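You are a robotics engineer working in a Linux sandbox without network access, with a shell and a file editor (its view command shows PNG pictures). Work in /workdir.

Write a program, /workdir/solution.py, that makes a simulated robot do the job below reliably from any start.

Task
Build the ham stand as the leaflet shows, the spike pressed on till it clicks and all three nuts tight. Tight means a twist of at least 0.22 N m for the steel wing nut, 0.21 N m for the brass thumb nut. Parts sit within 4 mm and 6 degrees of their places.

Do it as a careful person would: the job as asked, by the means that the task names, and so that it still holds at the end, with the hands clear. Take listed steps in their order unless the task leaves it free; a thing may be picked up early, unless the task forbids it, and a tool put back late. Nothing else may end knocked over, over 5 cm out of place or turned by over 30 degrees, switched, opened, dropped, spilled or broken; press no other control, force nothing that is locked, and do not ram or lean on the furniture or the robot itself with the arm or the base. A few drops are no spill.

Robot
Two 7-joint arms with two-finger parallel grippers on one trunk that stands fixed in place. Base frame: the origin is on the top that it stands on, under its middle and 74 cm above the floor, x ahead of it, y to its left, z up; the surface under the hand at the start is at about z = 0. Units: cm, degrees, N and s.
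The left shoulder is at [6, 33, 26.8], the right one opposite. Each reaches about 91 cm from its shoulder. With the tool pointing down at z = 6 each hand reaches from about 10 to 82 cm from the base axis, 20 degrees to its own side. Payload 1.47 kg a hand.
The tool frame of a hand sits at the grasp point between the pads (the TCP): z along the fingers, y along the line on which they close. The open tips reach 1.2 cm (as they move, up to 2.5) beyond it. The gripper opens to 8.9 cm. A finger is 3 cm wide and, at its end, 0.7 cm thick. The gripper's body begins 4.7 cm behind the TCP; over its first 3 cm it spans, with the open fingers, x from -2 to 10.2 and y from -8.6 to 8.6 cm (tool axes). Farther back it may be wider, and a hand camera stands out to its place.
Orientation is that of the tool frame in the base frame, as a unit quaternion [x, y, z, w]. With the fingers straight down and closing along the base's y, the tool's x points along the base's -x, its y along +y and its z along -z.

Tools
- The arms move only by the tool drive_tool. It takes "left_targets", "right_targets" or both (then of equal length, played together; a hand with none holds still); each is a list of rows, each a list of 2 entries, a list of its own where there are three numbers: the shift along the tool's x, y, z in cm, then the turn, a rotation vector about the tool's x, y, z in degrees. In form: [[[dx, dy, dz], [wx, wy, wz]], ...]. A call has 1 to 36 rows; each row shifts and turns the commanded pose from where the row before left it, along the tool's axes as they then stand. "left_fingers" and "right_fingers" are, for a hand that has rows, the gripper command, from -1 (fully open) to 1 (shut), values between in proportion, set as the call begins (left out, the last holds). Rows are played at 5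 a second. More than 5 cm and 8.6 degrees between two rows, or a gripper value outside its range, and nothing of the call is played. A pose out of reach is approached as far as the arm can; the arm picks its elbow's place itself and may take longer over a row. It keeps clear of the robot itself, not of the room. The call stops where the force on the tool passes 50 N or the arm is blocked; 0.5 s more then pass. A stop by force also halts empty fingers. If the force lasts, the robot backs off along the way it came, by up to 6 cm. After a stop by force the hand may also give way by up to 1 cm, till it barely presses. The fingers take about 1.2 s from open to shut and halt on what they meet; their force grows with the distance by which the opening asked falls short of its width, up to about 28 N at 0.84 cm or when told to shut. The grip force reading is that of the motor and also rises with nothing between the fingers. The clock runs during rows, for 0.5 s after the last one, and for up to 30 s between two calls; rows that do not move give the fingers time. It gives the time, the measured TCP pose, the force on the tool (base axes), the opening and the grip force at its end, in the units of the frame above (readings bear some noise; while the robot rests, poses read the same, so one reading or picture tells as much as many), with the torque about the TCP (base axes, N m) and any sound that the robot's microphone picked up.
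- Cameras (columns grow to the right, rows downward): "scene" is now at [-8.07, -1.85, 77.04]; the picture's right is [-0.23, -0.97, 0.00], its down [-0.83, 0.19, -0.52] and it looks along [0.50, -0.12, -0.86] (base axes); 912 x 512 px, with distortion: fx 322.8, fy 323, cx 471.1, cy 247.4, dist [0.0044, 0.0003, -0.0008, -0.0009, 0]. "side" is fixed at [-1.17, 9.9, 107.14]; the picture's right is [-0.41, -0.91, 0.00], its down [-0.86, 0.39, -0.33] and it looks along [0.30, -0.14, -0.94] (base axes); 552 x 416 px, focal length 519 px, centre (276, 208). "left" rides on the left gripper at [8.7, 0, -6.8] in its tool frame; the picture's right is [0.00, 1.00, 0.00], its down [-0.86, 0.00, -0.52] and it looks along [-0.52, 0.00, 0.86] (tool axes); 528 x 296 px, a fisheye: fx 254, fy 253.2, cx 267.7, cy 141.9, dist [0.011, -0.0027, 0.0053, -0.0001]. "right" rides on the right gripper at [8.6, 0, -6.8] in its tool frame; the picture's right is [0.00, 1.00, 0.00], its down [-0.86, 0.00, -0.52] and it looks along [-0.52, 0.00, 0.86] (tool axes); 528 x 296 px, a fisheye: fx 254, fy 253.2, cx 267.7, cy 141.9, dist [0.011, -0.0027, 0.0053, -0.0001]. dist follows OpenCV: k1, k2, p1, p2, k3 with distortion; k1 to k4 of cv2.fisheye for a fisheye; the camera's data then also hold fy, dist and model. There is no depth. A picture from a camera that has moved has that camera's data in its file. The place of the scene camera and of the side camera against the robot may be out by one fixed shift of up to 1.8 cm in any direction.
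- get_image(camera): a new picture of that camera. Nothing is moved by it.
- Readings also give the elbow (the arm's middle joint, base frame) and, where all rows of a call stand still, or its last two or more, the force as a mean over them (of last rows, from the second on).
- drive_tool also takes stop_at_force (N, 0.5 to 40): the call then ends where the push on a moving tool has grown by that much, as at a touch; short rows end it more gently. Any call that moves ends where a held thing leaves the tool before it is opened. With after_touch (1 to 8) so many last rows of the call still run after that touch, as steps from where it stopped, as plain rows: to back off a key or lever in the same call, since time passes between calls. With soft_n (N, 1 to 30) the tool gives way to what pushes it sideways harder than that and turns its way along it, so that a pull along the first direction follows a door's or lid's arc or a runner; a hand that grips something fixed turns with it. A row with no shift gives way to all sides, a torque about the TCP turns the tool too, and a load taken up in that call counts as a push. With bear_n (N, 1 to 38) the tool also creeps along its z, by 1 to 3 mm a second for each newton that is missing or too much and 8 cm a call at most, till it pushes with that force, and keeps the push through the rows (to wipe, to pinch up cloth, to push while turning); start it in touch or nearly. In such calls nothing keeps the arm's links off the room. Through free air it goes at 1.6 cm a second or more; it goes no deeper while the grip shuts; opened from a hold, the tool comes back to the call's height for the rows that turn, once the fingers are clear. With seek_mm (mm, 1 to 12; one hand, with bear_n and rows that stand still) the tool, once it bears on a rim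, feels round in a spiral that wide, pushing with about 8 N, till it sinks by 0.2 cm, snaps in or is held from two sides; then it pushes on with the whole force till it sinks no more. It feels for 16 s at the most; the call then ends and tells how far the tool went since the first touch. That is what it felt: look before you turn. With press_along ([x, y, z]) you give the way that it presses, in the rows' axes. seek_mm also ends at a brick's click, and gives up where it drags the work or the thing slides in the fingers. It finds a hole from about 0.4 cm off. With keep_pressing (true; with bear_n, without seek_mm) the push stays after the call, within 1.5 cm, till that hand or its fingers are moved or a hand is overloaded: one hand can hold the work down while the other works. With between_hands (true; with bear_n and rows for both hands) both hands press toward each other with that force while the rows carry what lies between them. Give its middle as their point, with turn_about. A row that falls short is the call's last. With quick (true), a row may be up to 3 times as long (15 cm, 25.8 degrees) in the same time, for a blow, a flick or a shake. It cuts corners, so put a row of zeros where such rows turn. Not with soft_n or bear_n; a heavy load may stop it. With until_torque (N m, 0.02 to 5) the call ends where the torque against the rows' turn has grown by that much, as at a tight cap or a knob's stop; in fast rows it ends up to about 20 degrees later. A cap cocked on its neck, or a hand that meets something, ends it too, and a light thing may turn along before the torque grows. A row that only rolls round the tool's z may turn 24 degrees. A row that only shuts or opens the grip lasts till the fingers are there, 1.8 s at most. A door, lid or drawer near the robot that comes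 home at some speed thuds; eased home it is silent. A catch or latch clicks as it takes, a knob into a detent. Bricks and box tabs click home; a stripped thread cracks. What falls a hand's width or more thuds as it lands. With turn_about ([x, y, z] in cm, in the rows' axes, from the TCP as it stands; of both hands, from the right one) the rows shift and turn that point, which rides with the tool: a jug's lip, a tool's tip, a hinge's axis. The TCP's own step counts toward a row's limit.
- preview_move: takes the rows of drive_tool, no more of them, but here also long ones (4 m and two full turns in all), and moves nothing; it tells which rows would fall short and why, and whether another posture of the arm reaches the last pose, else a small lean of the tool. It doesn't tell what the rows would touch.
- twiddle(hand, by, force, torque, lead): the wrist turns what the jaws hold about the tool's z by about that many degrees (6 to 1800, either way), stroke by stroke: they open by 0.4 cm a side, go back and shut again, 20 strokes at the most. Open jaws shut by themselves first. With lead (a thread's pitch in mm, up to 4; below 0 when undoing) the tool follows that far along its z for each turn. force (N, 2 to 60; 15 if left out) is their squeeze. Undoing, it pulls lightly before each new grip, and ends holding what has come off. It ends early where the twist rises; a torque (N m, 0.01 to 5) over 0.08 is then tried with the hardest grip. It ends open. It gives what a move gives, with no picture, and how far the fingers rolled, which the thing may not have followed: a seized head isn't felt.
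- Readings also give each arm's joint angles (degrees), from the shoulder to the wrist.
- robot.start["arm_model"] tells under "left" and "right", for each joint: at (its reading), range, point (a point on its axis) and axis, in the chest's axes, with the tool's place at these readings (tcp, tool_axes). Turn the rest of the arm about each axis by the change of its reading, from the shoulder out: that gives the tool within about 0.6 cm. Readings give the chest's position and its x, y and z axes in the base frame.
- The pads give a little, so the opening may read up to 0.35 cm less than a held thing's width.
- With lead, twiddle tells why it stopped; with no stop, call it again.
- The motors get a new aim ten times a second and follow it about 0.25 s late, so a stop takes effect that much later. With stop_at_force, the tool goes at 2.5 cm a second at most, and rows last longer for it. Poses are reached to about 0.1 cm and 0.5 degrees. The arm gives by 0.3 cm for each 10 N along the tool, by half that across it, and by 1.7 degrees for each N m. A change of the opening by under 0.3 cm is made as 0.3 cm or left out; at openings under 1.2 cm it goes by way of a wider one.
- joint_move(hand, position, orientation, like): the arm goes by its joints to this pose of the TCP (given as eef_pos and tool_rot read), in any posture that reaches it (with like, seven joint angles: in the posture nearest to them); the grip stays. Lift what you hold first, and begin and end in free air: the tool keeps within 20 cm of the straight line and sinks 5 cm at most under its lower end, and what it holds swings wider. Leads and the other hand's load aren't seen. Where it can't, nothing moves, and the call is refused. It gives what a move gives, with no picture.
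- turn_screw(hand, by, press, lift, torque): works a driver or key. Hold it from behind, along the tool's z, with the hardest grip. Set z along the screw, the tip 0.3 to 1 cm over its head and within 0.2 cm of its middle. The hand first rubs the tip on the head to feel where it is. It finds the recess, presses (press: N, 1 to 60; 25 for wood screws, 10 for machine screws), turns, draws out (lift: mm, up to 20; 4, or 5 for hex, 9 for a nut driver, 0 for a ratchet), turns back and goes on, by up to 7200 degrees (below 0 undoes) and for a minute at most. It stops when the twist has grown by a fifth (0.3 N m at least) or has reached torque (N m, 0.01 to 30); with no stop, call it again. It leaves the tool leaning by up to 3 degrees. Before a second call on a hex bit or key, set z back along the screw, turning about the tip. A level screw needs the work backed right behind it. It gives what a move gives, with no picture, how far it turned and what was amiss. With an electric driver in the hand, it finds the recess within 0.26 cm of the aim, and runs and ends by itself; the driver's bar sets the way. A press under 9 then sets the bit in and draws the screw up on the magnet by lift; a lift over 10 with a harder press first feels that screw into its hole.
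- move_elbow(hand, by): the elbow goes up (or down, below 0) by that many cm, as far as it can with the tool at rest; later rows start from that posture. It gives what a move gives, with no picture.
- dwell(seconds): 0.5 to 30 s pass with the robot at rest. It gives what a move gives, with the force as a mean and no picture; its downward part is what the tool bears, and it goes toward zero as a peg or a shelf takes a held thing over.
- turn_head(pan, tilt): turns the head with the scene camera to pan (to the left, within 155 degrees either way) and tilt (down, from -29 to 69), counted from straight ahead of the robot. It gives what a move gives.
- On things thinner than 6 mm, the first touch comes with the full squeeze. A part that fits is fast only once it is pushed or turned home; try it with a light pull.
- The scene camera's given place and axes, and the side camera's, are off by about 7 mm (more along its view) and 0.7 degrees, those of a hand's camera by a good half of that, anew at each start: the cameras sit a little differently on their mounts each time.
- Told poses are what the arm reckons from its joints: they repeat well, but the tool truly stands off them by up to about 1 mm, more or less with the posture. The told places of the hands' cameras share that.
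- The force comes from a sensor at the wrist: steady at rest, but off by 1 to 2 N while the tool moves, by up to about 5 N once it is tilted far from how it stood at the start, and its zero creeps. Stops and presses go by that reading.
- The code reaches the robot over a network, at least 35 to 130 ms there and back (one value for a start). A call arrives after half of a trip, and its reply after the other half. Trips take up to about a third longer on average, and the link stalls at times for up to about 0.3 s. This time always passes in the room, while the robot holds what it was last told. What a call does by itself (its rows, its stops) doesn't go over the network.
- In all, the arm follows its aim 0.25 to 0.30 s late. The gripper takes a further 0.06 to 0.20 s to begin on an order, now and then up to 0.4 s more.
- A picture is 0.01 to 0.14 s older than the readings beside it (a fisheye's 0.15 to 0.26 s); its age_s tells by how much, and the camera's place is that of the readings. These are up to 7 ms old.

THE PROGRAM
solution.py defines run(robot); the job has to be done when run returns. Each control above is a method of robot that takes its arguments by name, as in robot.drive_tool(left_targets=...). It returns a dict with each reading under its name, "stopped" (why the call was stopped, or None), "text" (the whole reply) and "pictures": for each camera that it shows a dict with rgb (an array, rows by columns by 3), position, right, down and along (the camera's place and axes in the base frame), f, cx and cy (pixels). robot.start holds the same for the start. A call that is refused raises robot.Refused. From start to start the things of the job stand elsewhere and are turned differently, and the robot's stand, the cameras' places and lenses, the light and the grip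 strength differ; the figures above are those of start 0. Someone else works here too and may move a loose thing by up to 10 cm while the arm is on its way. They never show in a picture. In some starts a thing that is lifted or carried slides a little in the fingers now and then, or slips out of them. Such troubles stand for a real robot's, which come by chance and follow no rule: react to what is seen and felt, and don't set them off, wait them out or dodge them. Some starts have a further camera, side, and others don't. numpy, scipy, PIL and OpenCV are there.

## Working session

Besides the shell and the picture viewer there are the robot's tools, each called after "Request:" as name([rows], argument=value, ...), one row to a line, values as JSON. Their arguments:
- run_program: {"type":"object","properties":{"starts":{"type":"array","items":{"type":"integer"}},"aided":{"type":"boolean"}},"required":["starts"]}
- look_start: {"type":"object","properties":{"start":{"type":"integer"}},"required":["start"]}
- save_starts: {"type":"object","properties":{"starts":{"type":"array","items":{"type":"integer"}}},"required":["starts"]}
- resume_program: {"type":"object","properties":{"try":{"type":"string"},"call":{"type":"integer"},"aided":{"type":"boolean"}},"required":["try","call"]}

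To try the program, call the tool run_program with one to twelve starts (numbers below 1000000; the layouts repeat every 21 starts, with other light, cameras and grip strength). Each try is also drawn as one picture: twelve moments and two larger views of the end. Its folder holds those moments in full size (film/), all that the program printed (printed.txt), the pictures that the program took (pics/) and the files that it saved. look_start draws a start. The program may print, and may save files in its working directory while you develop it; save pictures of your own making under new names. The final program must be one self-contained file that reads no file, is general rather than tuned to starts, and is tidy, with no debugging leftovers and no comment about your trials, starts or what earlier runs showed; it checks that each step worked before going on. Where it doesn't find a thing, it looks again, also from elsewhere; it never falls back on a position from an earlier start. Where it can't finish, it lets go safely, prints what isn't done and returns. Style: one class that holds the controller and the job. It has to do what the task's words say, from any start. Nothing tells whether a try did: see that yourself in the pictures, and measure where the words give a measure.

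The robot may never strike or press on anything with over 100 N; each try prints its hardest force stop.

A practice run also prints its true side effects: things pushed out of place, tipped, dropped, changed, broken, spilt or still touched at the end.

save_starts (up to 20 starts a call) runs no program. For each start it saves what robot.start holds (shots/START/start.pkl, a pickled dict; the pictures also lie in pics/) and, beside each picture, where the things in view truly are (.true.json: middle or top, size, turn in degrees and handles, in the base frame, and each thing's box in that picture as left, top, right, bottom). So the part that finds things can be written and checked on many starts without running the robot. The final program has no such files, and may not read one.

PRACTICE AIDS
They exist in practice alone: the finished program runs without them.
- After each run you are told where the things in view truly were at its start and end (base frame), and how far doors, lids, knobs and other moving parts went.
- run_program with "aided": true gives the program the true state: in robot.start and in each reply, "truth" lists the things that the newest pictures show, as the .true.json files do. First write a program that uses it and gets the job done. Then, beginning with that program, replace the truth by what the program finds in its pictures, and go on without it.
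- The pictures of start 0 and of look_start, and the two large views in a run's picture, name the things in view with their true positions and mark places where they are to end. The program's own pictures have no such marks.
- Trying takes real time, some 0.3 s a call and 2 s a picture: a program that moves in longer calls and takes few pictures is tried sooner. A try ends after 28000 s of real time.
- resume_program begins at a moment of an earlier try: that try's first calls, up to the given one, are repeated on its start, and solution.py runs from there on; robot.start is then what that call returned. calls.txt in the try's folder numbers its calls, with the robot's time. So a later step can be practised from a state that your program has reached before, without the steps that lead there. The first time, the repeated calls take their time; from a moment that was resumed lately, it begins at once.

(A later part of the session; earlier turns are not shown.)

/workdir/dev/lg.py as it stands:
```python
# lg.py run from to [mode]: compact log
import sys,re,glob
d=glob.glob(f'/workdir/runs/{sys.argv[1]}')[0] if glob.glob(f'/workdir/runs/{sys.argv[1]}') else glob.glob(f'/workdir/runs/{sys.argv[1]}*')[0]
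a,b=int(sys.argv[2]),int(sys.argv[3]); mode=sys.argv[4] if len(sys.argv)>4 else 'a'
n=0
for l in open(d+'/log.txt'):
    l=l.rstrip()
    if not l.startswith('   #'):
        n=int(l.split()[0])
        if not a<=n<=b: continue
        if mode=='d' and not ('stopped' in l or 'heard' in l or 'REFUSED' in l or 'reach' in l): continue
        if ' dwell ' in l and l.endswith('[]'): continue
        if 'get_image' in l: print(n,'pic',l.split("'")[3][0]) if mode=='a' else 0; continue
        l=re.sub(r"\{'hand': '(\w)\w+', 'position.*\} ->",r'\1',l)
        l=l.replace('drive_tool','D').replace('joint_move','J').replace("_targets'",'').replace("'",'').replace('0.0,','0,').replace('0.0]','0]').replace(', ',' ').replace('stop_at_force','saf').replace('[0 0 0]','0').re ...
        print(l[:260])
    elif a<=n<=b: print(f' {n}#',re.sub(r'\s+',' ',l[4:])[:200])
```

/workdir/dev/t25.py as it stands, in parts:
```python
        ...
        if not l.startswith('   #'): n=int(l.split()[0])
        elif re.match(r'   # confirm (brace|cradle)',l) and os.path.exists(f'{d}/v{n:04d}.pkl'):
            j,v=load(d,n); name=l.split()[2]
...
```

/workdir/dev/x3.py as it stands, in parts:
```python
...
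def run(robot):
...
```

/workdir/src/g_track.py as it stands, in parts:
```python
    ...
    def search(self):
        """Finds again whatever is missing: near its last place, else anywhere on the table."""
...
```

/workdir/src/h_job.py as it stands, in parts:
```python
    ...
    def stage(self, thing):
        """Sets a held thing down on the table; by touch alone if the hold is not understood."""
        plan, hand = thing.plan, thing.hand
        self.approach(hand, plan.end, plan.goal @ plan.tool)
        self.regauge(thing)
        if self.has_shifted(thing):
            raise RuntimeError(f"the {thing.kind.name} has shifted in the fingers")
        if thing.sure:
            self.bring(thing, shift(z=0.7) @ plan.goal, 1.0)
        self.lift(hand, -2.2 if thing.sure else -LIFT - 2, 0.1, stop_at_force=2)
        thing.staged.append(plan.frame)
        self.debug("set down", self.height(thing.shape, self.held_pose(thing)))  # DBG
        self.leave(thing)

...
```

Request:
run_program(starts=[25,26,27,28,29,30,31,32,33,34], aided=true)

```text
start 25: the program ran to its end; ended at 2129 s after 1325 calls; force stops 0; side effects: none; picture: runs/028_start25/film.png
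truly, at the start (base frame, cm): ham stand board middle [26.0, 1.4, 2.2], turned -90.0 degrees; wooden upright middle [43.5, -28.7, 12.2], turned -5.0 degrees; dark brace middle [28.5, -30.9, 4.6], turned -129.0 degrees; steel spacer middle [48.2, -20.3, 2.2], turned -51.0 degrees; dark brace middle [31.6, -38.6, 4.6], turned -108.0 degrees; steel spacer middle [40.1, 1.1, 2.2], turned -3.0 degrees; hoof saddle middle [44.0, 11.6, 1.5], turned 11.0 degrees; clamp bar middle [44.5, 46.5, 0.8], turned -57.0 degrees; red drip cup middle [49.4, 28.5, 1.7], turned -169.0 degrees; black cradle middle [32.8, 32.0, 2.3], turned 95.0 degrees; steel wing nut middle [40.2, -9.9, 0.9], turned -148.0 degrees; steel wing nut middle [14.4, 1.9, 0.9], turned 59.0 degrees; brass thumb nut middle [16.0, 25.7, 0.9], turned 1.0 degrees; blunt spike middle [28.8, 45.7, 0.8], turned -130.0 degrees; leaflet middle [63.4, -3.1, 13.3], turned -88.0 degrees
truly, at the end (base frame, cm): ham stand board middle [25.9, 1.3, 2.2], turned -89.0 degrees; wooden upright middle [26.1, -11.2, 13.4], turned 91.0 degrees; dark brace middle [26.1, -15.5, 6.1], turned -90.0 degrees; steel spacer middle [21.9, -11.3, 21.5], turned 129.0 degrees; dark brace middle [26.1, -6.9, 6.1], turned 91.0 degrees; steel spacer middle [30.4, -11.2, 21.5], turned 158.0 degrees; hoof saddle middle [26.2, -11.3, 19.6], turned 91.0 degrees; clamp bar middle [26.1, -11.3, 23.8], turned -90.0 degrees; red drip cup middle [26.0, 2.5, 2.8], turned -90.0 degrees; black cradle middle [25.9, 14.7, 5.4], turned -89.0 degrees; steel wing nut middle [63.1, -56.1, 0.8], turned 74.0 degrees; steel wing nut middle [61.0, 53.0, 0.8], turned 48.0 degrees; brass thumb nut middle [25.8, 10.5, 5.1], turned -173.0 degrees; blunt spike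 middle [25.8, 17.8, 5.1], turned 66.0 degrees
Setback: the cradle has left the fingers.
Setback: the left arm was stopped: it found no way.
Setback: the brass thumb nut has left the fingers.
Setback: the right arm was stopped: it found no way.
Setback: the drip cup has left the fingers.
Setback: the drip cup has left the fingers.
Setback: the upright has left the fingers.
Setback: the brace has left the fingers.
Setback: the brace has left the fingers.
Setback: the brace has shifted in the fingers.
Setback: the saddle has left the fingers.
Setback: the spacer has left the fingers.
Setback: the spacer has left the fingers.
Setback: the clamp bar has left the fingers.
Setback: the wing nut has left the fingers.
Setback: the wing nut has left the fingers.
Setback: the wing nut has left the fingers.
STOP
0cra@75 S c D f.67h3t8 s S; 1spi@169 s S b [found no way] S; 2bra@236 s a D f.83 S [found no way] s S; 3dri@338 S a D f.81 S D f.77 S; 4upr@427 S d D f.76h3 S; 5bra@494 S b D f.84t90 S; 6bra@567 s b D f.77t90 s [in the fingers] s S; 7sad@674 S a D f.82 S; 8spa@736 S b D f.73t90 f.70t90 S; 9spa@802 s c D f.77t90 s S; 10cla@931 S c D f.82 S; 11win@1001 s c D f.73t121 s s s s s f.73t90 s D f.74t90 s s s f.79t90 s s s f.79t90 s s D f.75t90
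done 11 cpu 343 calls 1325

start 26: the program ran to its end; ended at 2292 s after 1446 calls; force stops 0; side effects: none; picture: runs/028_start26/film.png
truly, at the start (base frame, cm): ham stand board middle [26.6, -10.2, 2.2], turned -90.0 degrees; wooden upright middle [39.6, -44.3, 12.2], turned -6.0 degrees; dark brace middle [25.9, -40.5, 4.6], turned -100.0 degrees; steel spacer middle [39.1, -54.5, 2.2], turned -110.0 degrees; dark brace middle [34.5, -43.1, 4.6], turned -108.0 degrees; steel spacer middle [15.0, -11.2, 2.2], turned -150.0 degrees; hoof saddle middle [47.7, 12.5, 1.5], turned -88.0 degrees; clamp bar middle [41.5, 31.4, 0.8], turned 71.0 degrees; red drip cup middle [32.1, 41.3, 1.7], turned 95.0 degrees; black cradle middle [17.4, 21.1, 2.3], turned -170.0 degrees; steel wing nut middle [39.5, -20.1, 0.9], turned 31.0 degrees; steel wing nut middle [11.5, -49.6, 0.9], turned 163.0 degrees; brass thumb nut middle [22.0, 38.0, 0.9], turned 154.0 degrees; blunt spike middle [42.5, 22.4, 0.8], turned 103.0 degrees; leaflet middle [55.3, -15.1, 13.3], turned -93.0 degrees
truly, at the end (base frame, cm): ham stand board middle [26.6, -10.2, 2.2], turned -90.0 degrees; wooden upright middle [26.6, -22.7, 13.4], turned 90.0 degrees; dark brace middle [26.7, -18.4, 6.1], turned 90.0 degrees; steel spacer middle [30.9, -22.6, 21.5], turned -21.0 degrees; dark brace middle [26.7, -27.0, 6.1], turned -90.0 degrees; steel spacer middle [22.3, -22.7, 21.5], turned 100.0 degrees; hoof saddle middle [26.7, -22.7, 19.6], turned 90.0 degrees; clamp bar middle [26.6, -22.7, 23.8], turned 91.0 degrees; red drip cup middle [26.6, -9.0, 2.8], turned 90.0 degrees; black cradle middle [26.4, 3.2, 5.4], turned -89.0 degrees; steel wing nut middle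 [30.4, 23.9, 0.8], turned -36.0 degrees; steel wing nut middle [22.3, -22.7, 26.4], turned 145.0 degrees; brass thumb nut middle [26.5, -1.0, 5.1], turned -89.0 degrees; blunt spike middle [26.4, 6.3, 5.1], turned -168.0 degrees; leaflet middle [55.3, -15.1, 13.3], turned -93.0 degrees
Setback: the cradle has left the fingers.
Setback: the spike has left the fingers.
Setback: the brass thumb nut has left the fingers.
Setback: the drip cup has left the fingers.
Setback: the drip cup has left the fingers.
Setback: the brace has left the fingers.
Setback: the brace has left the fingers.
Setback: the brace has left the fingers.
Setback: the saddle has left the fingers.
Setback: the spacer has left the fingers.
Setback: the clamp bar is no longer where it was.
Setback: the wing nut has left the fingers.
Setback: the right arm was stopped: it found no way.
Setback: the right arm was stopped: it found no way.
Setback: the right arm was stopped: it found no way.
Setback: the right arm was stopped: it found no way.
Setback: the right arm was stopped: it found no way.
Setback: the wing nut lies otherwise than it seemed.
Setback: the wing nut lies otherwise than it seemed.
Setback: the wing nut lies otherwise than it seemed.
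Setback: the wing nut has left the fingers.
STOP
0cra@71 S b D f.61h3 S; 1spi@138 s s s b D f.77t110 s s S; 2bra@304 s d D f.80e7t180 s s S; 3dri@427 S b D f.77h1 S D f.76h1 S; 6bra@580 S a D f.83t90 s D f.82t90 s s s D f.85t90 s s S; 7sad@799 S b D f.66t17 s S; 8spa@896 S a D f.75 S; 10cla@998 S [where it was] f.88 S; 11win@1050 s b D f.78t90 s [found no way] s [found no way] s [found no way] s [found no way] s [found no way] s S; 12win@1164 s s [than it seemed] s [than it seemed] s s f.76t90 s [than it seemed] s s f.67t90 s D f.76t90 s s s s s s f.77t90 s s
done 12 cpu 398 calls 1446

start 27: the program ran to its end; ended at 1269 s after 853 calls; force stops 0; side effects: none; picture: runs/028_start27/film.png
truly, at the start (base frame, cm): ham stand board middle [22.5, -14.0, 2.2], turned -87.0 degrees; wooden upright middle [40.2, -38.3, 12.2], turned 13.0 degrees; dark brace middle [29.9, -41.6, 4.6], turned -112.0 degrees; steel spacer middle [38.1, -50.1, 2.2], turned 114.0 degrees; dark brace middle [22.3, -53.6, 4.6], turned -91.0 degrees; steel spacer middle [28.0, -67.4, 2.2], turned -41.0 degrees; hoof saddle middle [40.1, -5.2, 1.5], turned 175.0 degrees; clamp bar middle [40.8, 26.4, 0.8], turned 20.0 degrees; red drip cup middle [28.3, 27.9, 1.7], turned -68.0 degrees; black cradle middle [13.5, 17.2, 2.3], turned 107.0 degrees; steel wing nut middle [46.0, -50.9, 0.9], turned 13.0 degrees; steel wing nut middle [16.8, -55.5, 0.9], turned 83.0 degrees; brass thumb nut middle [34.6, 12.2, 0.9], turned -106.0 degrees; blunt spike middle [50.2, 3.9, 0.8], turned 109.0 degrees; leaflet middle [64.1, -16.1, 13.3], turned -92.0 degrees
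truly, at the end (base frame, cm): ham stand board middle [22.5, -14.0, 2.2], turned -87.0 degrees; wooden upright middle [40.2, -38.3, 12.2], turned 13.0 degrees; dark brace middle [29.9, -41.6, 4.6], turned -112.0 degrees; steel spacer middle [38.1, -50.1, 2.2], turned 114.0 degrees; dark brace middle [22.3, -53.6, 4.6], turned -91.0 degrees; steel spacer middle [28.0, -67.4, 2.2], turned -41.0 degrees; hoof saddle middle [40.1, -5.2, 1.5], turned 175.0 degrees; clamp bar middle [40.8, 26.4, 0.8], turned 20.0 degrees; red drip cup middle [28.3, 27.9, 1.7], turned -68.0 degrees; black cradle middle [21.8, -0.7, 5.4], turned -87.0 degrees; steel wing nut middle [46.0, -50.9, 0.9], turned 13.0 degrees; steel wing nut middle [16.8, -55.5, 0.9], turned 83.0 degrees; brass thumb nut middle [34.6, 12.2, 0.9], turned -106.0 degrees; blunt spike middle [21.6, 2.5, 5.2], turned -59.0 degrees
Setback: the spike has left the fingers.
Setback: no spike is to be seen.
Setback: no spike is to be seen.
Setback: no spike is to be seen.
Setback: no spike is to be seen.
Setback: no spike is to be seen.
Setback: no spike is to be seen.
Setback: no spike is to be seen.
STOP
0cra@77 S a stuck; 1spi@112 s S c D f.57h4 [to be seen] [to be seen] f.30e58 [to be seen] [to be seen] [to be seen] [to be seen] [to be seen]
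done 1 cpu 275 calls 853

start 28: the program ran to its end; ended at 2700 s after 1699 calls; force stops 0; side effects: none; picture: runs/028_start28/film.png
truly, at the start (base frame, cm): ham stand board middle [27.2, 0.0, 2.2], turned -90.0 degrees; wooden upright middle [38.1, -28.3, 12.2], turned 1.0 degrees; dark brace middle [29.2, -31.7, 4.6], turned -71.0 degrees; steel spacer middle [43.5, -24.0, 2.2], turned 4.0 degrees; dark brace middle [46.5, -36.6, 4.6], turned -107.0 degrees; steel spacer middle [18.9, -27.7, 2.2], turned 121.0 degrees; hoof saddle middle [43.3, 20.4, 1.5], turned -135.0 degrees; clamp bar middle [39.0, 34.7, 0.8], turned 56.0 degrees; red drip cup middle [20.8, 49.8, 1.7], turned -109.0 degrees; black cradle middle [23.6, 31.2, 2.3], turned 168.0 degrees; steel wing nut middle [44.4, 0.4, 0.9], turned 136.0 degrees; steel wing nut middle [30.9, -44.4, 0.9], turned 61.0 degrees; brass thumb nut middle [55.4, 34.1, 0.9], turned 145.0 degrees; blunt spike middle [44.1, 47.0, 0.8], turned -74.0 degrees; leaflet middle [63.1, 7.9, 13.3], turned -87.0 degrees
truly, at the end (base frame, cm): ham stand board middle [27.2, 0.0, 2.2], turned -90.0 degrees; wooden upright middle [27.2, -12.5, 13.4], turned -90.0 degrees; dark brace middle [27.2, -8.2, 6.1], turned 90.0 degrees; steel spacer middle [31.5, -12.5, 21.5], turned 157.0 degrees; dark brace middle [27.1, -16.8, 6.1], turned -90.0 degrees; steel spacer middle [23.0, -12.5, 21.5], turned -51.0 degrees; hoof saddle middle [27.2, -12.5, 19.6], turned 90.0 degrees; clamp bar middle [27.3, -12.4, 23.8], turned 90.0 degrees; red drip cup middle [27.3, 1.4, 2.8], turned -90.0 degrees; black cradle middle [27.2, 13.4, 5.4], turned -90.0 degrees; steel wing nut middle [49.7, -55.9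, 0.8], turned -179.0 degrees; steel wing nut middle [31.5, -12.5, 26.4], turned 89.0 degrees; brass thumb nut middle [27.2, 9.2, 5.1], turned 99.0 degrees; blunt spike middle [27.2, 16.5, 5.1], turned 81.0 degrees
Setback: the cradle has left the fingers.
Setback: the spike has left the fingers.
Setback: the brass thumb nut has left the fingers.
Setback: the left arm was stopped: it found no way.
Setback: the drip cup has left the fingers.
Setback: the left arm was stopped: it found no way.
Setback: the upright has left the fingers.
Setback: the saddle has left the fingers.
Setback: the spacer has left the fingers.
Setback: the left arm was stopped: it found no way.
Setback: the clamp bar has left the fingers.
Setback: the wing nut has left the fingers.
Setback: the wing nut has shifted in the fingers.
Setback: the wing nut has left the fingers.
STOP
0cra@75 S d D f.78 S; 1spi@138 s S c D f.48h4 f.42h4t4 f.27e17h3 f.53h4 S; 2bra@376 S b D f.32e8h5t119 f.80t180 s s [found no way] s s f.74t42 s S; 3dri@618 S a D f.78t180 s [found no way] s f.76 S; 4upr@724 S d D f.85 S; 7sad@849 S c D f.72 s S; 8spa@938 S d D f.70 S; 9spa@1017 S b [found no way] S; 10cla@1079 S b D f.68h3t86 DRAG f.66h3t94 s f.84 S; 11win@1215 s d D f.67t90 s s s s s S; 12win@1401 s [in the fingers] s s s f.82t90 s c D f.70t121 s s s s s s s s s s s s f.80t90 s s
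done 12 cpu 464 calls 1699

start 29: the program ran to its end; ended at 1949 s after 1249 calls; force stops 0; side effects: none; picture: runs/028_start29/film.png
truly, at the start (base frame, cm): ham stand board middle [35.9, 34.3, 2.2], turned 151.0 degrees; wooden upright middle [31.9, -0.8, 12.2], turned -27.0 degrees; dark brace middle [24.8, 5.2, 4.6], turned -169.0 degrees; steel spacer middle [0.4, -8.7, 2.2], turned -100.0 degrees; dark brace middle [11.7, 3.2, 4.6], turned -99.0 degrees; steel spacer middle [40.6, -0.3, 2.2], turned 99.0 degrees; hoof saddle middle [72.6, 30.5, 1.5], turned -138.0 degrees; clamp bar middle [73.5, 59.9, 0.8], turned -45.0 degrees; red drip cup middle [61.0, 43.5, 1.7], turned 31.0 degrees; black cradle middle [49.8, 51.5, 2.3], turned 121.0 degrees; steel wing nut middle [23.1, -14.9, 0.9], turned -92.0 degrees; steel wing nut middle [21.5, 19.1, 0.9], turned 112.0 degrees; brass thumb nut middle [84.9, 40.3, 0.9], turned -160.0 degrees; blunt spike middle [75.5, 39.5, 0.8], turned -85.0 degrees; leaflet middle [64.9, 2.2, 13.3], turned -140.0 degrees
truly, at the end (base frame, cm): ham stand board middle [35.8, 34.3, 2.2], turned 151.0 degrees; wooden upright middle [24.9, 40.4, 13.4], turned 151.0 degrees; dark brace middle [28.6, 38.4, 6.1], turned -29.0 degrees; steel spacer middle [0.4, -8.7, 2.2], turned -100.0 degrees; dark brace middle [21.2, 42.4, 6.1], turned 151.0 degrees; steel spacer middle [40.6, -0.3, 2.2], turned 99.0 degrees; hoof saddle middle [29.2, 35.4, 5.3], turned -79.0 degrees; clamp bar middle [73.5, 59.9, 0.8], turned -45.0 degrees; red drip cup middle [37.0, 33.6, 2.8], turned -29.0 degrees; black cradle middle [47.4, 27.8, 5.4], turned 151.0 degrees; steel wing nut middle [23.1, -14.9,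 0.9], turned -92.0 degrees; steel wing nut middle [21.5, 19.1, 0.9], turned 112.0 degrees; brass thumb nut middle [43.9, 29.8, 5.1], turned -29.0 degrees; blunt spike middle [50.2, 26.3, 5.1], turned -169.0 degrees
Setback: the cradle has left the fingers.
Setback: the brass thumb nut has left the fingers.
Setback: the upright has left the fingers.
Setback: the brace has left the fingers.
Setback: the brace has left the fingers.
Setback: the saddle has left the fingers.
STOP
0cra@68 S c D f.79 S; 1spi@126 s s s s s S; 2bra@280 s c D f.83t180 s s f.81t42 s S; 4upr@455 S d D f.83 S; 5bra@522 S b D f.63h3 S; 6bra@583 S b D f.85t90 s s S; 7sad@712 S c D f.51h3t170 f.42h4t34 f.71h3t150 DRAG f.71h3t149 DRAG f.56e2h5t31 f.71h3t149 DRAG f.57e2h5t28 f.32e1h4 f.69h3t150 DRAG f.70h3t149 DRAG f.43e3h2t45 f.70h3t149 DRAG f.69h3t150 DRAG f.36e1h3t57 f.69h3t149
done 7 cpu 327 calls 1249

start 30: the program ran to its end; ended at 3256 s after 2067 calls; force stops 0; side effects: none; picture: runs/028_start30/film.png
truly, at the start (base frame, cm): ham stand board middle [25.7, -13.7, 2.2], turned -88.0 degrees; wooden upright middle [40.4, -46.0, 12.2], turned -12.0 degrees; dark brace middle [27.5, -46.4, 4.6], turned -120.0 degrees; steel spacer middle [38.7, -14.5, 2.2], turned -3.0 degrees; dark brace middle [31.5, -56.2, 4.6], turned -122.0 degrees; steel spacer middle [39.0, -54.7, 2.2], turned 166.0 degrees; hoof saddle middle [42.5, 11.6, 1.5], turned -7.0 degrees; clamp bar middle [30.9, 33.9, 0.8], turned -98.0 degrees; red drip cup middle [50.5, 34.9, 1.7], turned -174.0 degrees; black cradle middle [10.3, 18.2, 2.3], turned 52.0 degrees; steel wing nut middle [39.6, -25.7, 0.9], turned 114.0 degrees; steel wing nut middle [22.0, -53.9, 0.9], turned 176.0 degrees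; brass thumb nut middle [53.1, 21.2, 0.9], turned 45.0 degrees; blunt spike middle [40.1, -2.4, 0.8], turned -67.0 degrees; leaflet middle [61.7, -6.4, 13.3], turned -78.0 degrees
truly, at the end (base frame, cm): ham stand board middle [25.7, -13.7, 2.2], turned -88.0 degrees; wooden upright middle [26.0, -26.2, 13.4], turned 92.0 degrees; dark brace middle [25.9, -22.0, 6.1], turned 92.0 degrees; steel spacer middle [21.8, -26.3, 21.5], turned 23.0 degrees; dark brace middle [26.1, -30.5, 6.1], turned -88.0 degrees; steel spacer middle [54.0, -44.0, 2.2], turned -31.0 degrees; hoof saddle middle [26.0, -26.2, 19.6], turned -88.0 degrees; clamp bar middle [30.9, 33.9, 0.8], turned -98.0 degrees; red drip cup middle [25.7, -12.6, 2.8], turned -88.0 degrees; black cradle middle [25.3, -0.4, 5.4], turned -88.0 degrees; steel wing nut middle [39.6, -25.7, 0.9], turned 114.0 degrees; steel wing nut middle [22.0, -53.9, 0.9], turned 176.0 degrees; brass thumb nut middle [25.4, -4.5, 5.1], turned -53.0 degrees; blunt spike middle [25.2, 2.8, 5.1], turned 53.0 degrees
Setback: the cradle has left the fingers.
Setback: the spike has left the fingers.
Setback: the brass thumb nut has left the fingers.
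Setback: the brass thumb nut is no longer where it was.
Setback: the drip cup has left the fingers.
Setback: the drip cup is not between the fingers.
Setback: the upright has left the fingers.
Setback: the spacer has left the fingers.
Setback: the spacer does not go onto its seat.
Setback: the spacer does not go onto its seat.
Setback: the spacer does not go onto its seat.
Setback: no clear way for the right arm.
Setback: the spacer does not go onto its seat.
STOP
0cra@71 S c D f.66h3 S; 1spi@134 s s S c D f.66h4 S; 2bra@259 S d D f.83e7t180 s s S [where it was] f.78t42 s S; 3dri@434 S b D f.77h1t166 s s S [between the fingers] f.83e1t180 s s S; 4upr@636 S a D f.87 S; 8spa@789 S c D S [onto its seat] s S [onto its seat] s S [onto its seat] s S [the right arm] S [onto its seat] s S
done 8 cpu 376 calls 2067

start 31: the simulator could not run this start; take another

start 32: the program ran to its end; ended at 3207 s after 2024 calls; force stops 0; side effects: ham tube is still touched; picture: runs/028_start32/film.png
truly, at the start (base frame, cm): ham stand board middle [28.6, 6.0, 2.2], turned -91.0 degrees; wooden upright middle [45.0, -18.7, 12.2], turned -9.0 degrees; dark brace middle [32.8, -21.1, 4.6], turned -104.0 degrees; steel spacer middle [39.9, -29.3, 2.2], turned -119.0 degrees; dark brace middle [35.7, -28.8, 4.6], turned -91.0 degrees; steel spacer middle [27.5, -19.0, 2.2], turned -128.0 degrees; hoof saddle middle [42.4, 23.4, 1.5], turned -5.0 degrees; clamp bar middle [54.3, 29.9, 0.8], turned 93.0 degrees; red drip cup middle [13.6, 51.3, 1.7], turned -116.0 degrees; black cradle middle [31.7, 35.8, 2.3], turned -5.0 degrees; steel wing nut middle [4.1, -10.6, 0.9], turned -49.0 degrees; steel wing nut middle [21.7, -32.8, 0.9],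 turned -128.0 degrees; brass thumb nut middle [34.8, 52.0, 0.9], turned -114.0 degrees; blunt spike middle [17.1, 39.9, 0.8], turned -53.0 degrees; leaflet middle [60.0, -3.4, 13.3], turned -89.0 degrees
truly, at the end (base frame, cm): ham stand board middle [28.5, 5.8, 2.2], turned -91.0 degrees; wooden upright middle [28.4, -6.8, 13.4], turned -91.0 degrees; dark brace middle [28.3, -11.0, 6.1], turned -91.0 degrees; steel spacer middle [24.1, -6.4, 27.7], turned -81.0 degrees; dark brace middle [28.4, -2.4, 6.1], turned 89.0 degrees; steel spacer middle [24.1, -6.8, 21.5], turned 161.0 degrees; hoof saddle middle [28.4, -6.8, 19.6], turned 89.0 degrees; clamp bar middle [54.3, 29.9, 0.8], turned 93.0 degrees; red drip cup middle [28.4, 7.1, 2.8], turned 89.0 degrees; black cradle middle [28.7, 19.1, 5.4], turned -91.0 degrees; steel wing nut middle [4.1, -10.6, 0.9], turned -49.0 degrees; steel wing nut middle [21.7, -32.8, 0.9], turned -128.0 degrees; brass thumb nut middle [28.7, 15.0, 5.1], turned -126.0 degrees; blunt spike middle [28.8, 22.3, 5.1], turned -65.0 degrees; leaflet middle [60.0, -3.4, 13.3], turned -89.0 degrees
Setback: the cradle has left the fingers.
Setback: the spike has left the fingers.
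Setback: the brass thumb nut has left the fingers.
Setback: the drip cup has left the fingers.
Setback: no clear way for the left arm.
Setback: the brace has left the fingers.
Setback: the saddle has left the fingers.
Setback: the spacer has left the fingers.
Setback: the spacer does not go onto its seat.
Setback: the spacer does not go onto its seat.
Setback: the spacer does not go onto its seat.
Setback: no clear way for the right arm.
Setback: the spacer does not go onto its seat.
STOP
0cra@75 S c D f.69h3t8 s S; 1spi@171 s c D f.77t90 s s s S; 2bra@314 S c D f.79h4 S; 3dri@382 S b D f.71h3 S; 4upr@447 S a stuck; 5bra@487 S [the left arm] s S; 6bra@548 S d D f.75 S; 7sad@616 S b D f.80 s S; 8spa@706 S c D f.73 S [onto its seat] s S [onto its seat] s S [onto its seat] s S [the right arm] S [onto its seat] s S
done 8 cpu 397 calls 2024

start 33: the program ran to its end; ended at 3207 s after 2153 calls; force stops 0; side effects: none; picture: runs/028_start33/film.png
truly, at the start (base frame, cm): ham stand board middle [22.0, -4.2, 2.2], turned -76.0 degrees; wooden upright middle [38.7, -37.1, 12.2], turned 4.0 degrees; dark brace middle [22.7, -35.6, 4.6], turned -87.0 degrees; steel spacer middle [22.6, -30.3, 2.2], turned -90.0 degrees; dark brace middle [21.6, -46.3, 4.6], turned -72.0 degrees; steel spacer middle [28.7, -45.8, 2.2], turned -35.0 degrees; hoof saddle middle [42.9, 1.5, 1.5], turned -61.0 degrees; clamp bar middle [45.1, 49.2, 0.8], turned 159.0 degrees; red drip cup middle [40.2, 24.7, 1.7], turned 179.0 degrees; black cradle middle [22.2, 28.3, 2.3], turned 105.0 degrees; steel wing nut middle [38.4, -49.6, 0.9], turned -140.0 degrees; steel wing nut middle [42.0, -14.4, 0.9], turned 136.0 degrees; brass thumb nut middle [23.4, 47.4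, 0.9], turned -130.0 degrees; blunt spike middle [36.9, 33.7, 0.8], turned 165.0 degrees; leaflet middle [63.5, -12.1, 13.3], turned -84.0 degrees
truly, at the end (base frame, cm): ham stand board middle [22.0, -4.2, 2.2], turned -76.0 degrees; wooden upright middle [25.2, -16.3, 13.4], turned 104.0 degrees; dark brace middle [24.0, -12.2, 6.1], turned 104.0 degrees; steel spacer middle [29.4, -15.3, 21.5], turned 96.0 degrees; dark brace middle [26.2, -20.5, 6.1], turned -76.0 degrees; steel spacer middle [21.0, -17.3, 21.5], turned 81.0 degrees; hoof saddle middle [25.1, -16.2, 19.6], turned 104.0 degrees; clamp bar middle [25.2, -16.2, 23.8], turned 104.0 degrees; red drip cup middle [21.7, -3.1, 2.8], turned 104.0 degrees; black cradle middle [18.7, 8.8, 5.4], turned -76.0 degrees; steel wing nut middle [57.9, -60.0, 1.2], turned -125.0 degrees; steel wing nut middle [21.0, -17.3, 26.4], turned -166.0 degrees; brass thumb nut middle [19.7, 4.7, 5.1], turned 53.0 degrees; blunt spike middle [17.9, 11.8, 5.1], turned 114.0 degrees; leaflet middle [63.5, -12.1, 13.3], turned -84.0 degrees
Setback: the spike has left the fingers.
Setback: the spike has left the fingers.
Setback: the spike has left the fingers.
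Setback: the drip cup has left the fingers.
Setback: the brace has left the fingers.
Setback: the saddle has left the fingers.
Setback: the saddle is no longer where it was.
Setback: the spacer has left the fingers.
Setback: the spacer has left the fingers.
Setback: the spacer has left the fingers.
Setback: the clamp bar has left the fingers.
Setback: the wing nut has left the fingers.
Setback: the wing nut has shifted in the fingers.
Setback: the wing nut does not go onto its seat.
Setback: the wing nut does not go onto its seat.
STOP
1spi@106 s s S b D f.72h3t110 s s D f.72t90 s s s s s s D f.72t90 s s s S; 3dri@539 S d D f.84t86 s S; 6bra@699 S d D f.75 DRAG f.74t90 s S; 7sad@825 S d D f.75t16 s [where it was] f.84 S; 8spa@912 S d D f.78t90 S D f.78 S; 9spa@1009 s a D f.78t90 s s S; 10cla@1128 S c D f.66e33t180 s f.85 S; 11win@1233 s S c D s S [in the fingers] s S [onto its seat] s S [onto its seat] s s
done 11 cpu 492 calls 2153

start 34: the program ran to its end; ended at 1071 s after 785 calls; force stops 2, the hardest at 54 N; side effects: none; picture: runs/028_start34/film.png
truly, at the start (base frame, cm): ham stand board middle [28.2, -26.1, 2.2], turned -91.0 degrees; wooden upright middle [40.1, -54.3, 12.2], turned 10.0 degrees; dark brace middle [23.3, -52.9, 4.6], turned -107.0 degrees; steel spacer middle [29.2, -61.2, 2.2], turned 53.0 degrees; dark brace middle [36.4, -65.7, 4.6], turned -85.0 degrees; steel spacer middle [39.3, -38.2, 2.2], turned -114.0 degrees; hoof saddle middle [44.7, -16.7, 1.5], turned 20.0 degrees; clamp bar middle [63.3, -2.2, 0.8], turned 88.0 degrees; red drip cup middle [36.1, 20.0, 1.7], turned 49.0 degrees; black cradle middle [30.2, 4.0, 2.3], turned 98.0 degrees; steel wing nut middle [12.8, -47.8, 0.9], turned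 47.0 degrees; steel wing nut middle [14.0, -66.1, 0.9], turned 11.0 degrees; brass thumb nut middle [15.7, -10.0, 0.9], turned 20.0 degrees; blunt spike middle [11.3, 6.7, 0.8], turned -119.0 degrees; leaflet middle [64.0, -30.6, 13.3], turned -83.0 degrees
truly, at the end (base frame, cm): ham stand board middle [28.2, -26.1, 2.2], turned -91.0 degrees; wooden upright middle [26.1, -63.0, 1.4], turned -152.0 degrees; dark brace middle [6.9, -45.9, 1.2], turned -151.0 degrees; steel spacer middle [30.8, -67.1, 2.2], turned 58.0 degrees; dark brace middle [36.4, -65.7, 4.6], turned -85.0 degrees; steel spacer middle [39.3, -38.2, 2.2], turned -114.0 degrees; hoof saddle middle [44.7, -16.7, 1.5], turned 20.0 degrees; clamp bar middle [63.3, -2.2, 0.8], turned 88.0 degrees; red drip cup middle [28.3, -25.0, 2.8], turned -91.0 degrees; black cradle middle [28.5, -12.8, 5.4], turned -91.0 degrees; steel wing nut middle [11.6, -47.8, 0.8], turned 47.0 degrees; steel wing nut middle [13.7, -66.5, 0.8], turned -3.0 degrees; brass thumb nut middle [28.4, -16.9, 5.1], turned -23.0 degrees; blunt spike middle [28.5, -9.6, 5.1], turned 8.0 degrees
Setback: the cradle has left the fingers.
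Setback: the spike is no longer where it was.
Setback: the drip cup has left the fingers.
Setback: the upright has left the fingers.
STOP
0cra@79 S b D f.70h2t10 s S; 1spi@165 s c [where it was] f.74t90 s s s s s S; 3dri@382 S a D f.80 S; 4upr@443 S a D f.87t90 f.81 f.60e2t90 f.58t90 s s s s s s s s s s s s s s s s s s
done 4 cpu 153 calls 785
```

```bash
cd /workdir/dev; cat > stg.py <<'E'
# stg.py run from to: staging summary
import sys,re,subprocess
o=subprocess.run(['python3','lg.py',*sys.argv[1:4],'d'],capture_output=True,text=True).stdout
last=''
for l in o.split('\n'):
    if re.search(r'# +(plan|found|DROP|SETB|drag|erect)',l): print(re.sub(r'\s+',' ',l)[:130].replace('plan ','').replace('False ','').replace('wing nut','').replace('spike',''),end='\n' if 'plan' not in l else ' ')
    elif 'gripped' in l: print('g',l.split()[2],end=' ')
    elif 'set down' in l: last='down'; print(f'down {float(l.split()[-1]):.2f}',end=' ')
    elif 'confirm' in l and last=='down': last=''; print('->',re.sub(r'\s+',' ',l).split('# confirm')[1][-62:])
E
python3 stg.py 028_start25 1001 1325 | head -24; echo; python3 stg.py 028_start28 1215 1500 | head -14
```

```text
 1001#  left 9.2 4.18 [57.64 56.36 0.36] 25.0 g 4.2  1022# DROP  [57.71 56.31 5.24]
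 1022# SETBACK the  has left the fingers
 1037# found  0.73 [61.06 53.05 0.79] [ 0.85 -0. -0.52] -0.0
 1037#  right 5.9 2.33 [ 40.8 -32. 0.86] 90.0 g 2.33 down -0.01 -> ing nut 0.58 [0.87 1. ] [-0.03 -0.11 -0. ] [-2.48 -0.32 -0.01]
 1065#  right 3.8 2.33 [ 42. -33.2 0.86] 90.0 g 2.33  1078#  right 0.4 2.33 [ 42. -33.2 0.86] 90.0 down -0.13 -> g nut 0.56 [0.93 1. ] [ 0.05 -0.07 0.01] [ -2.55 -0.78 -18.97]
 1088#  right 5.8 2.33 [ 43.2 -32. 0.86] 90.0 g 1.36  1101#  right 0.9 2.33 [ 43.2 -32. 0.86] 90.0 down 0.40 ->  wing nut 0.50 [0.94 1. ] [-0.35 -0.27 0. ] [-0.27 0.03 0.03]
 1125# found  0.73 [ 41.61 -32.04 0.87] [ 0.95 -0.31 0. ] 0.0
 1125#  right 4.1 2.33 [ 42. -30.8 0.86] 90.0 g 2.33  1136# DROP  [ 42.82 -32.1 3.42]
 1136# SETBACK the  has left the fingers
 1151# found  0.74 [ 41.11 -33.1 0.86] [0.95 0.32 0. ] 0.0
 1151#  right 4.1 2.33 [ 42. -33.2 0.86] 90.0 g 2.33 down 0.09 -> ing nut 0.70 [0.67 1. ] [ 0.08 0.01 -0.01] [ 0.28 -0.08 18.99]
 1174#  right 5.9 2.33 [ 48.8 -44. 0.86] 90.0 g 1.8  1187#  right 8.3 2.33 [ 49.16 -43.16 1.07] 90.0 down -0.08 ->  nut 0.66 [0.88 1. ] [ 0.71 -0.14 -0.02] [ 26.71 -14.29 18.66]
 1211# found  0.79 [ 50.35 -44.44 0.88] [ 0.95 -0.32 0. ] 0.0
 1211#  right 4.1 2.33 [ 50.84 -44.84 0.86] 90.0 g 2.33 down 0.08 -> ng nut 0.77 [0.66 1. ] [-0.04 -0.02 -0.04] [ 0.21 0.04 -18.99]
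 1234#  right 5.6 2.33 [ 49.16 -43.16 0.86] 90.0 g 1.84  1248#  right 0.2 2.33 [ 49.16 -43.16 0.86] 90.0 down -0.11 -> ing nut 0.58 [0.92 1. ] [ 0.91 0.23 -0.03] [28.52 -8.69 18.59]
 1273# found  0.79 [ 50.25 -44.17 0.86] [ 0.95 -0.32 -0. ] 0.0
 1273#  right 4.1 2.33 [ 50.84 -43.16 0.86] 90.0 g 2.33 down 0.04 -> g nut 0.68 [0.72 1. ] [ 0.08 -0.1 -0.02] [ -1.04 -0.22 -18.98]
 1297#  right 5.2 2.33 [ 56.8 -56. 0.86] 90.0 g 2.33  1311# DROP  [ 56.77 -55.62 5.83]
 1311# SETBACK the  has left the fingers
 1325# found  0.75 [ 63.09 -56.2 0.86] [ 0.95 -0.31 -0. ] 0.0
```

```bash
cd /workdir; ls; wc -l src/*.py; ls dev; ls runs 2>/dev/null | tail -5; cat dev/mk.sh
```

```text
dev
pics
runs
shots
solution.py
src
start0
tmp
   215 src/a_geom.py
    86 src/b_robot.py
    64 src/c2_pictures.py
    24 src/c3_head.py
   205 src/c_parts.py
   393 src/d_arm.py
   321 src/e_vision.py
   239 src/f_plan.py
   258 src/g_track.py
   357 src/h_job.py
     4 src/i_main.py
  2166 total
base.py
cal1.py
cal2.py
carve.py
col.py
crop.py
devbase.py
e1.py
e2.py
e3.py
e4.py
e5.py
e6.py
ed.py
fit1.py
fit2.py
head_tmp.py
lg.py
lib.py
meas.py
mk.sh
mont.py
off.py
ov.py
par.sh
par2.sh
pk.py
rect.py
stg.py
t1.py
t10.py
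t11.py
t12.py
t13.py
t14.py
t15.py
t16.py
t17.py
t18.py
t19.py
t2.py
t20.py
t21.py
t22.py
t23.py
t24.py
t25.py
t26.py
t27.py
t28.py
t29.py
t3.py
t30.py
t31.py
t32.py
t33.py
t34.py
t4.py
t5.py
t6.py
t7.py
t8.py
t9.py
x1.py
x2.py
x3.py
028_start29
028_start30
028_start32
028_start33
028_start34
cd /workdir; F="src/a_geom.py src/b_robot.py src/c_parts.py src/c2_pictures.py src/c3_head.py src/d_arm.py src/e_vision.py src/f_plan.py src/g_track.py src/h_job.py"
if [ -n "$1" ]; then cat $F dev/devbase.py dev/$1 > solution.py; else cat $F src/i_main.py | grep -v '# DBG$' > solution.py; fi
python3 -c "import ast;ast.parse(open('solution.py').read())"; python3 -m pyflakes solution.py 2>/dev/null | head
```

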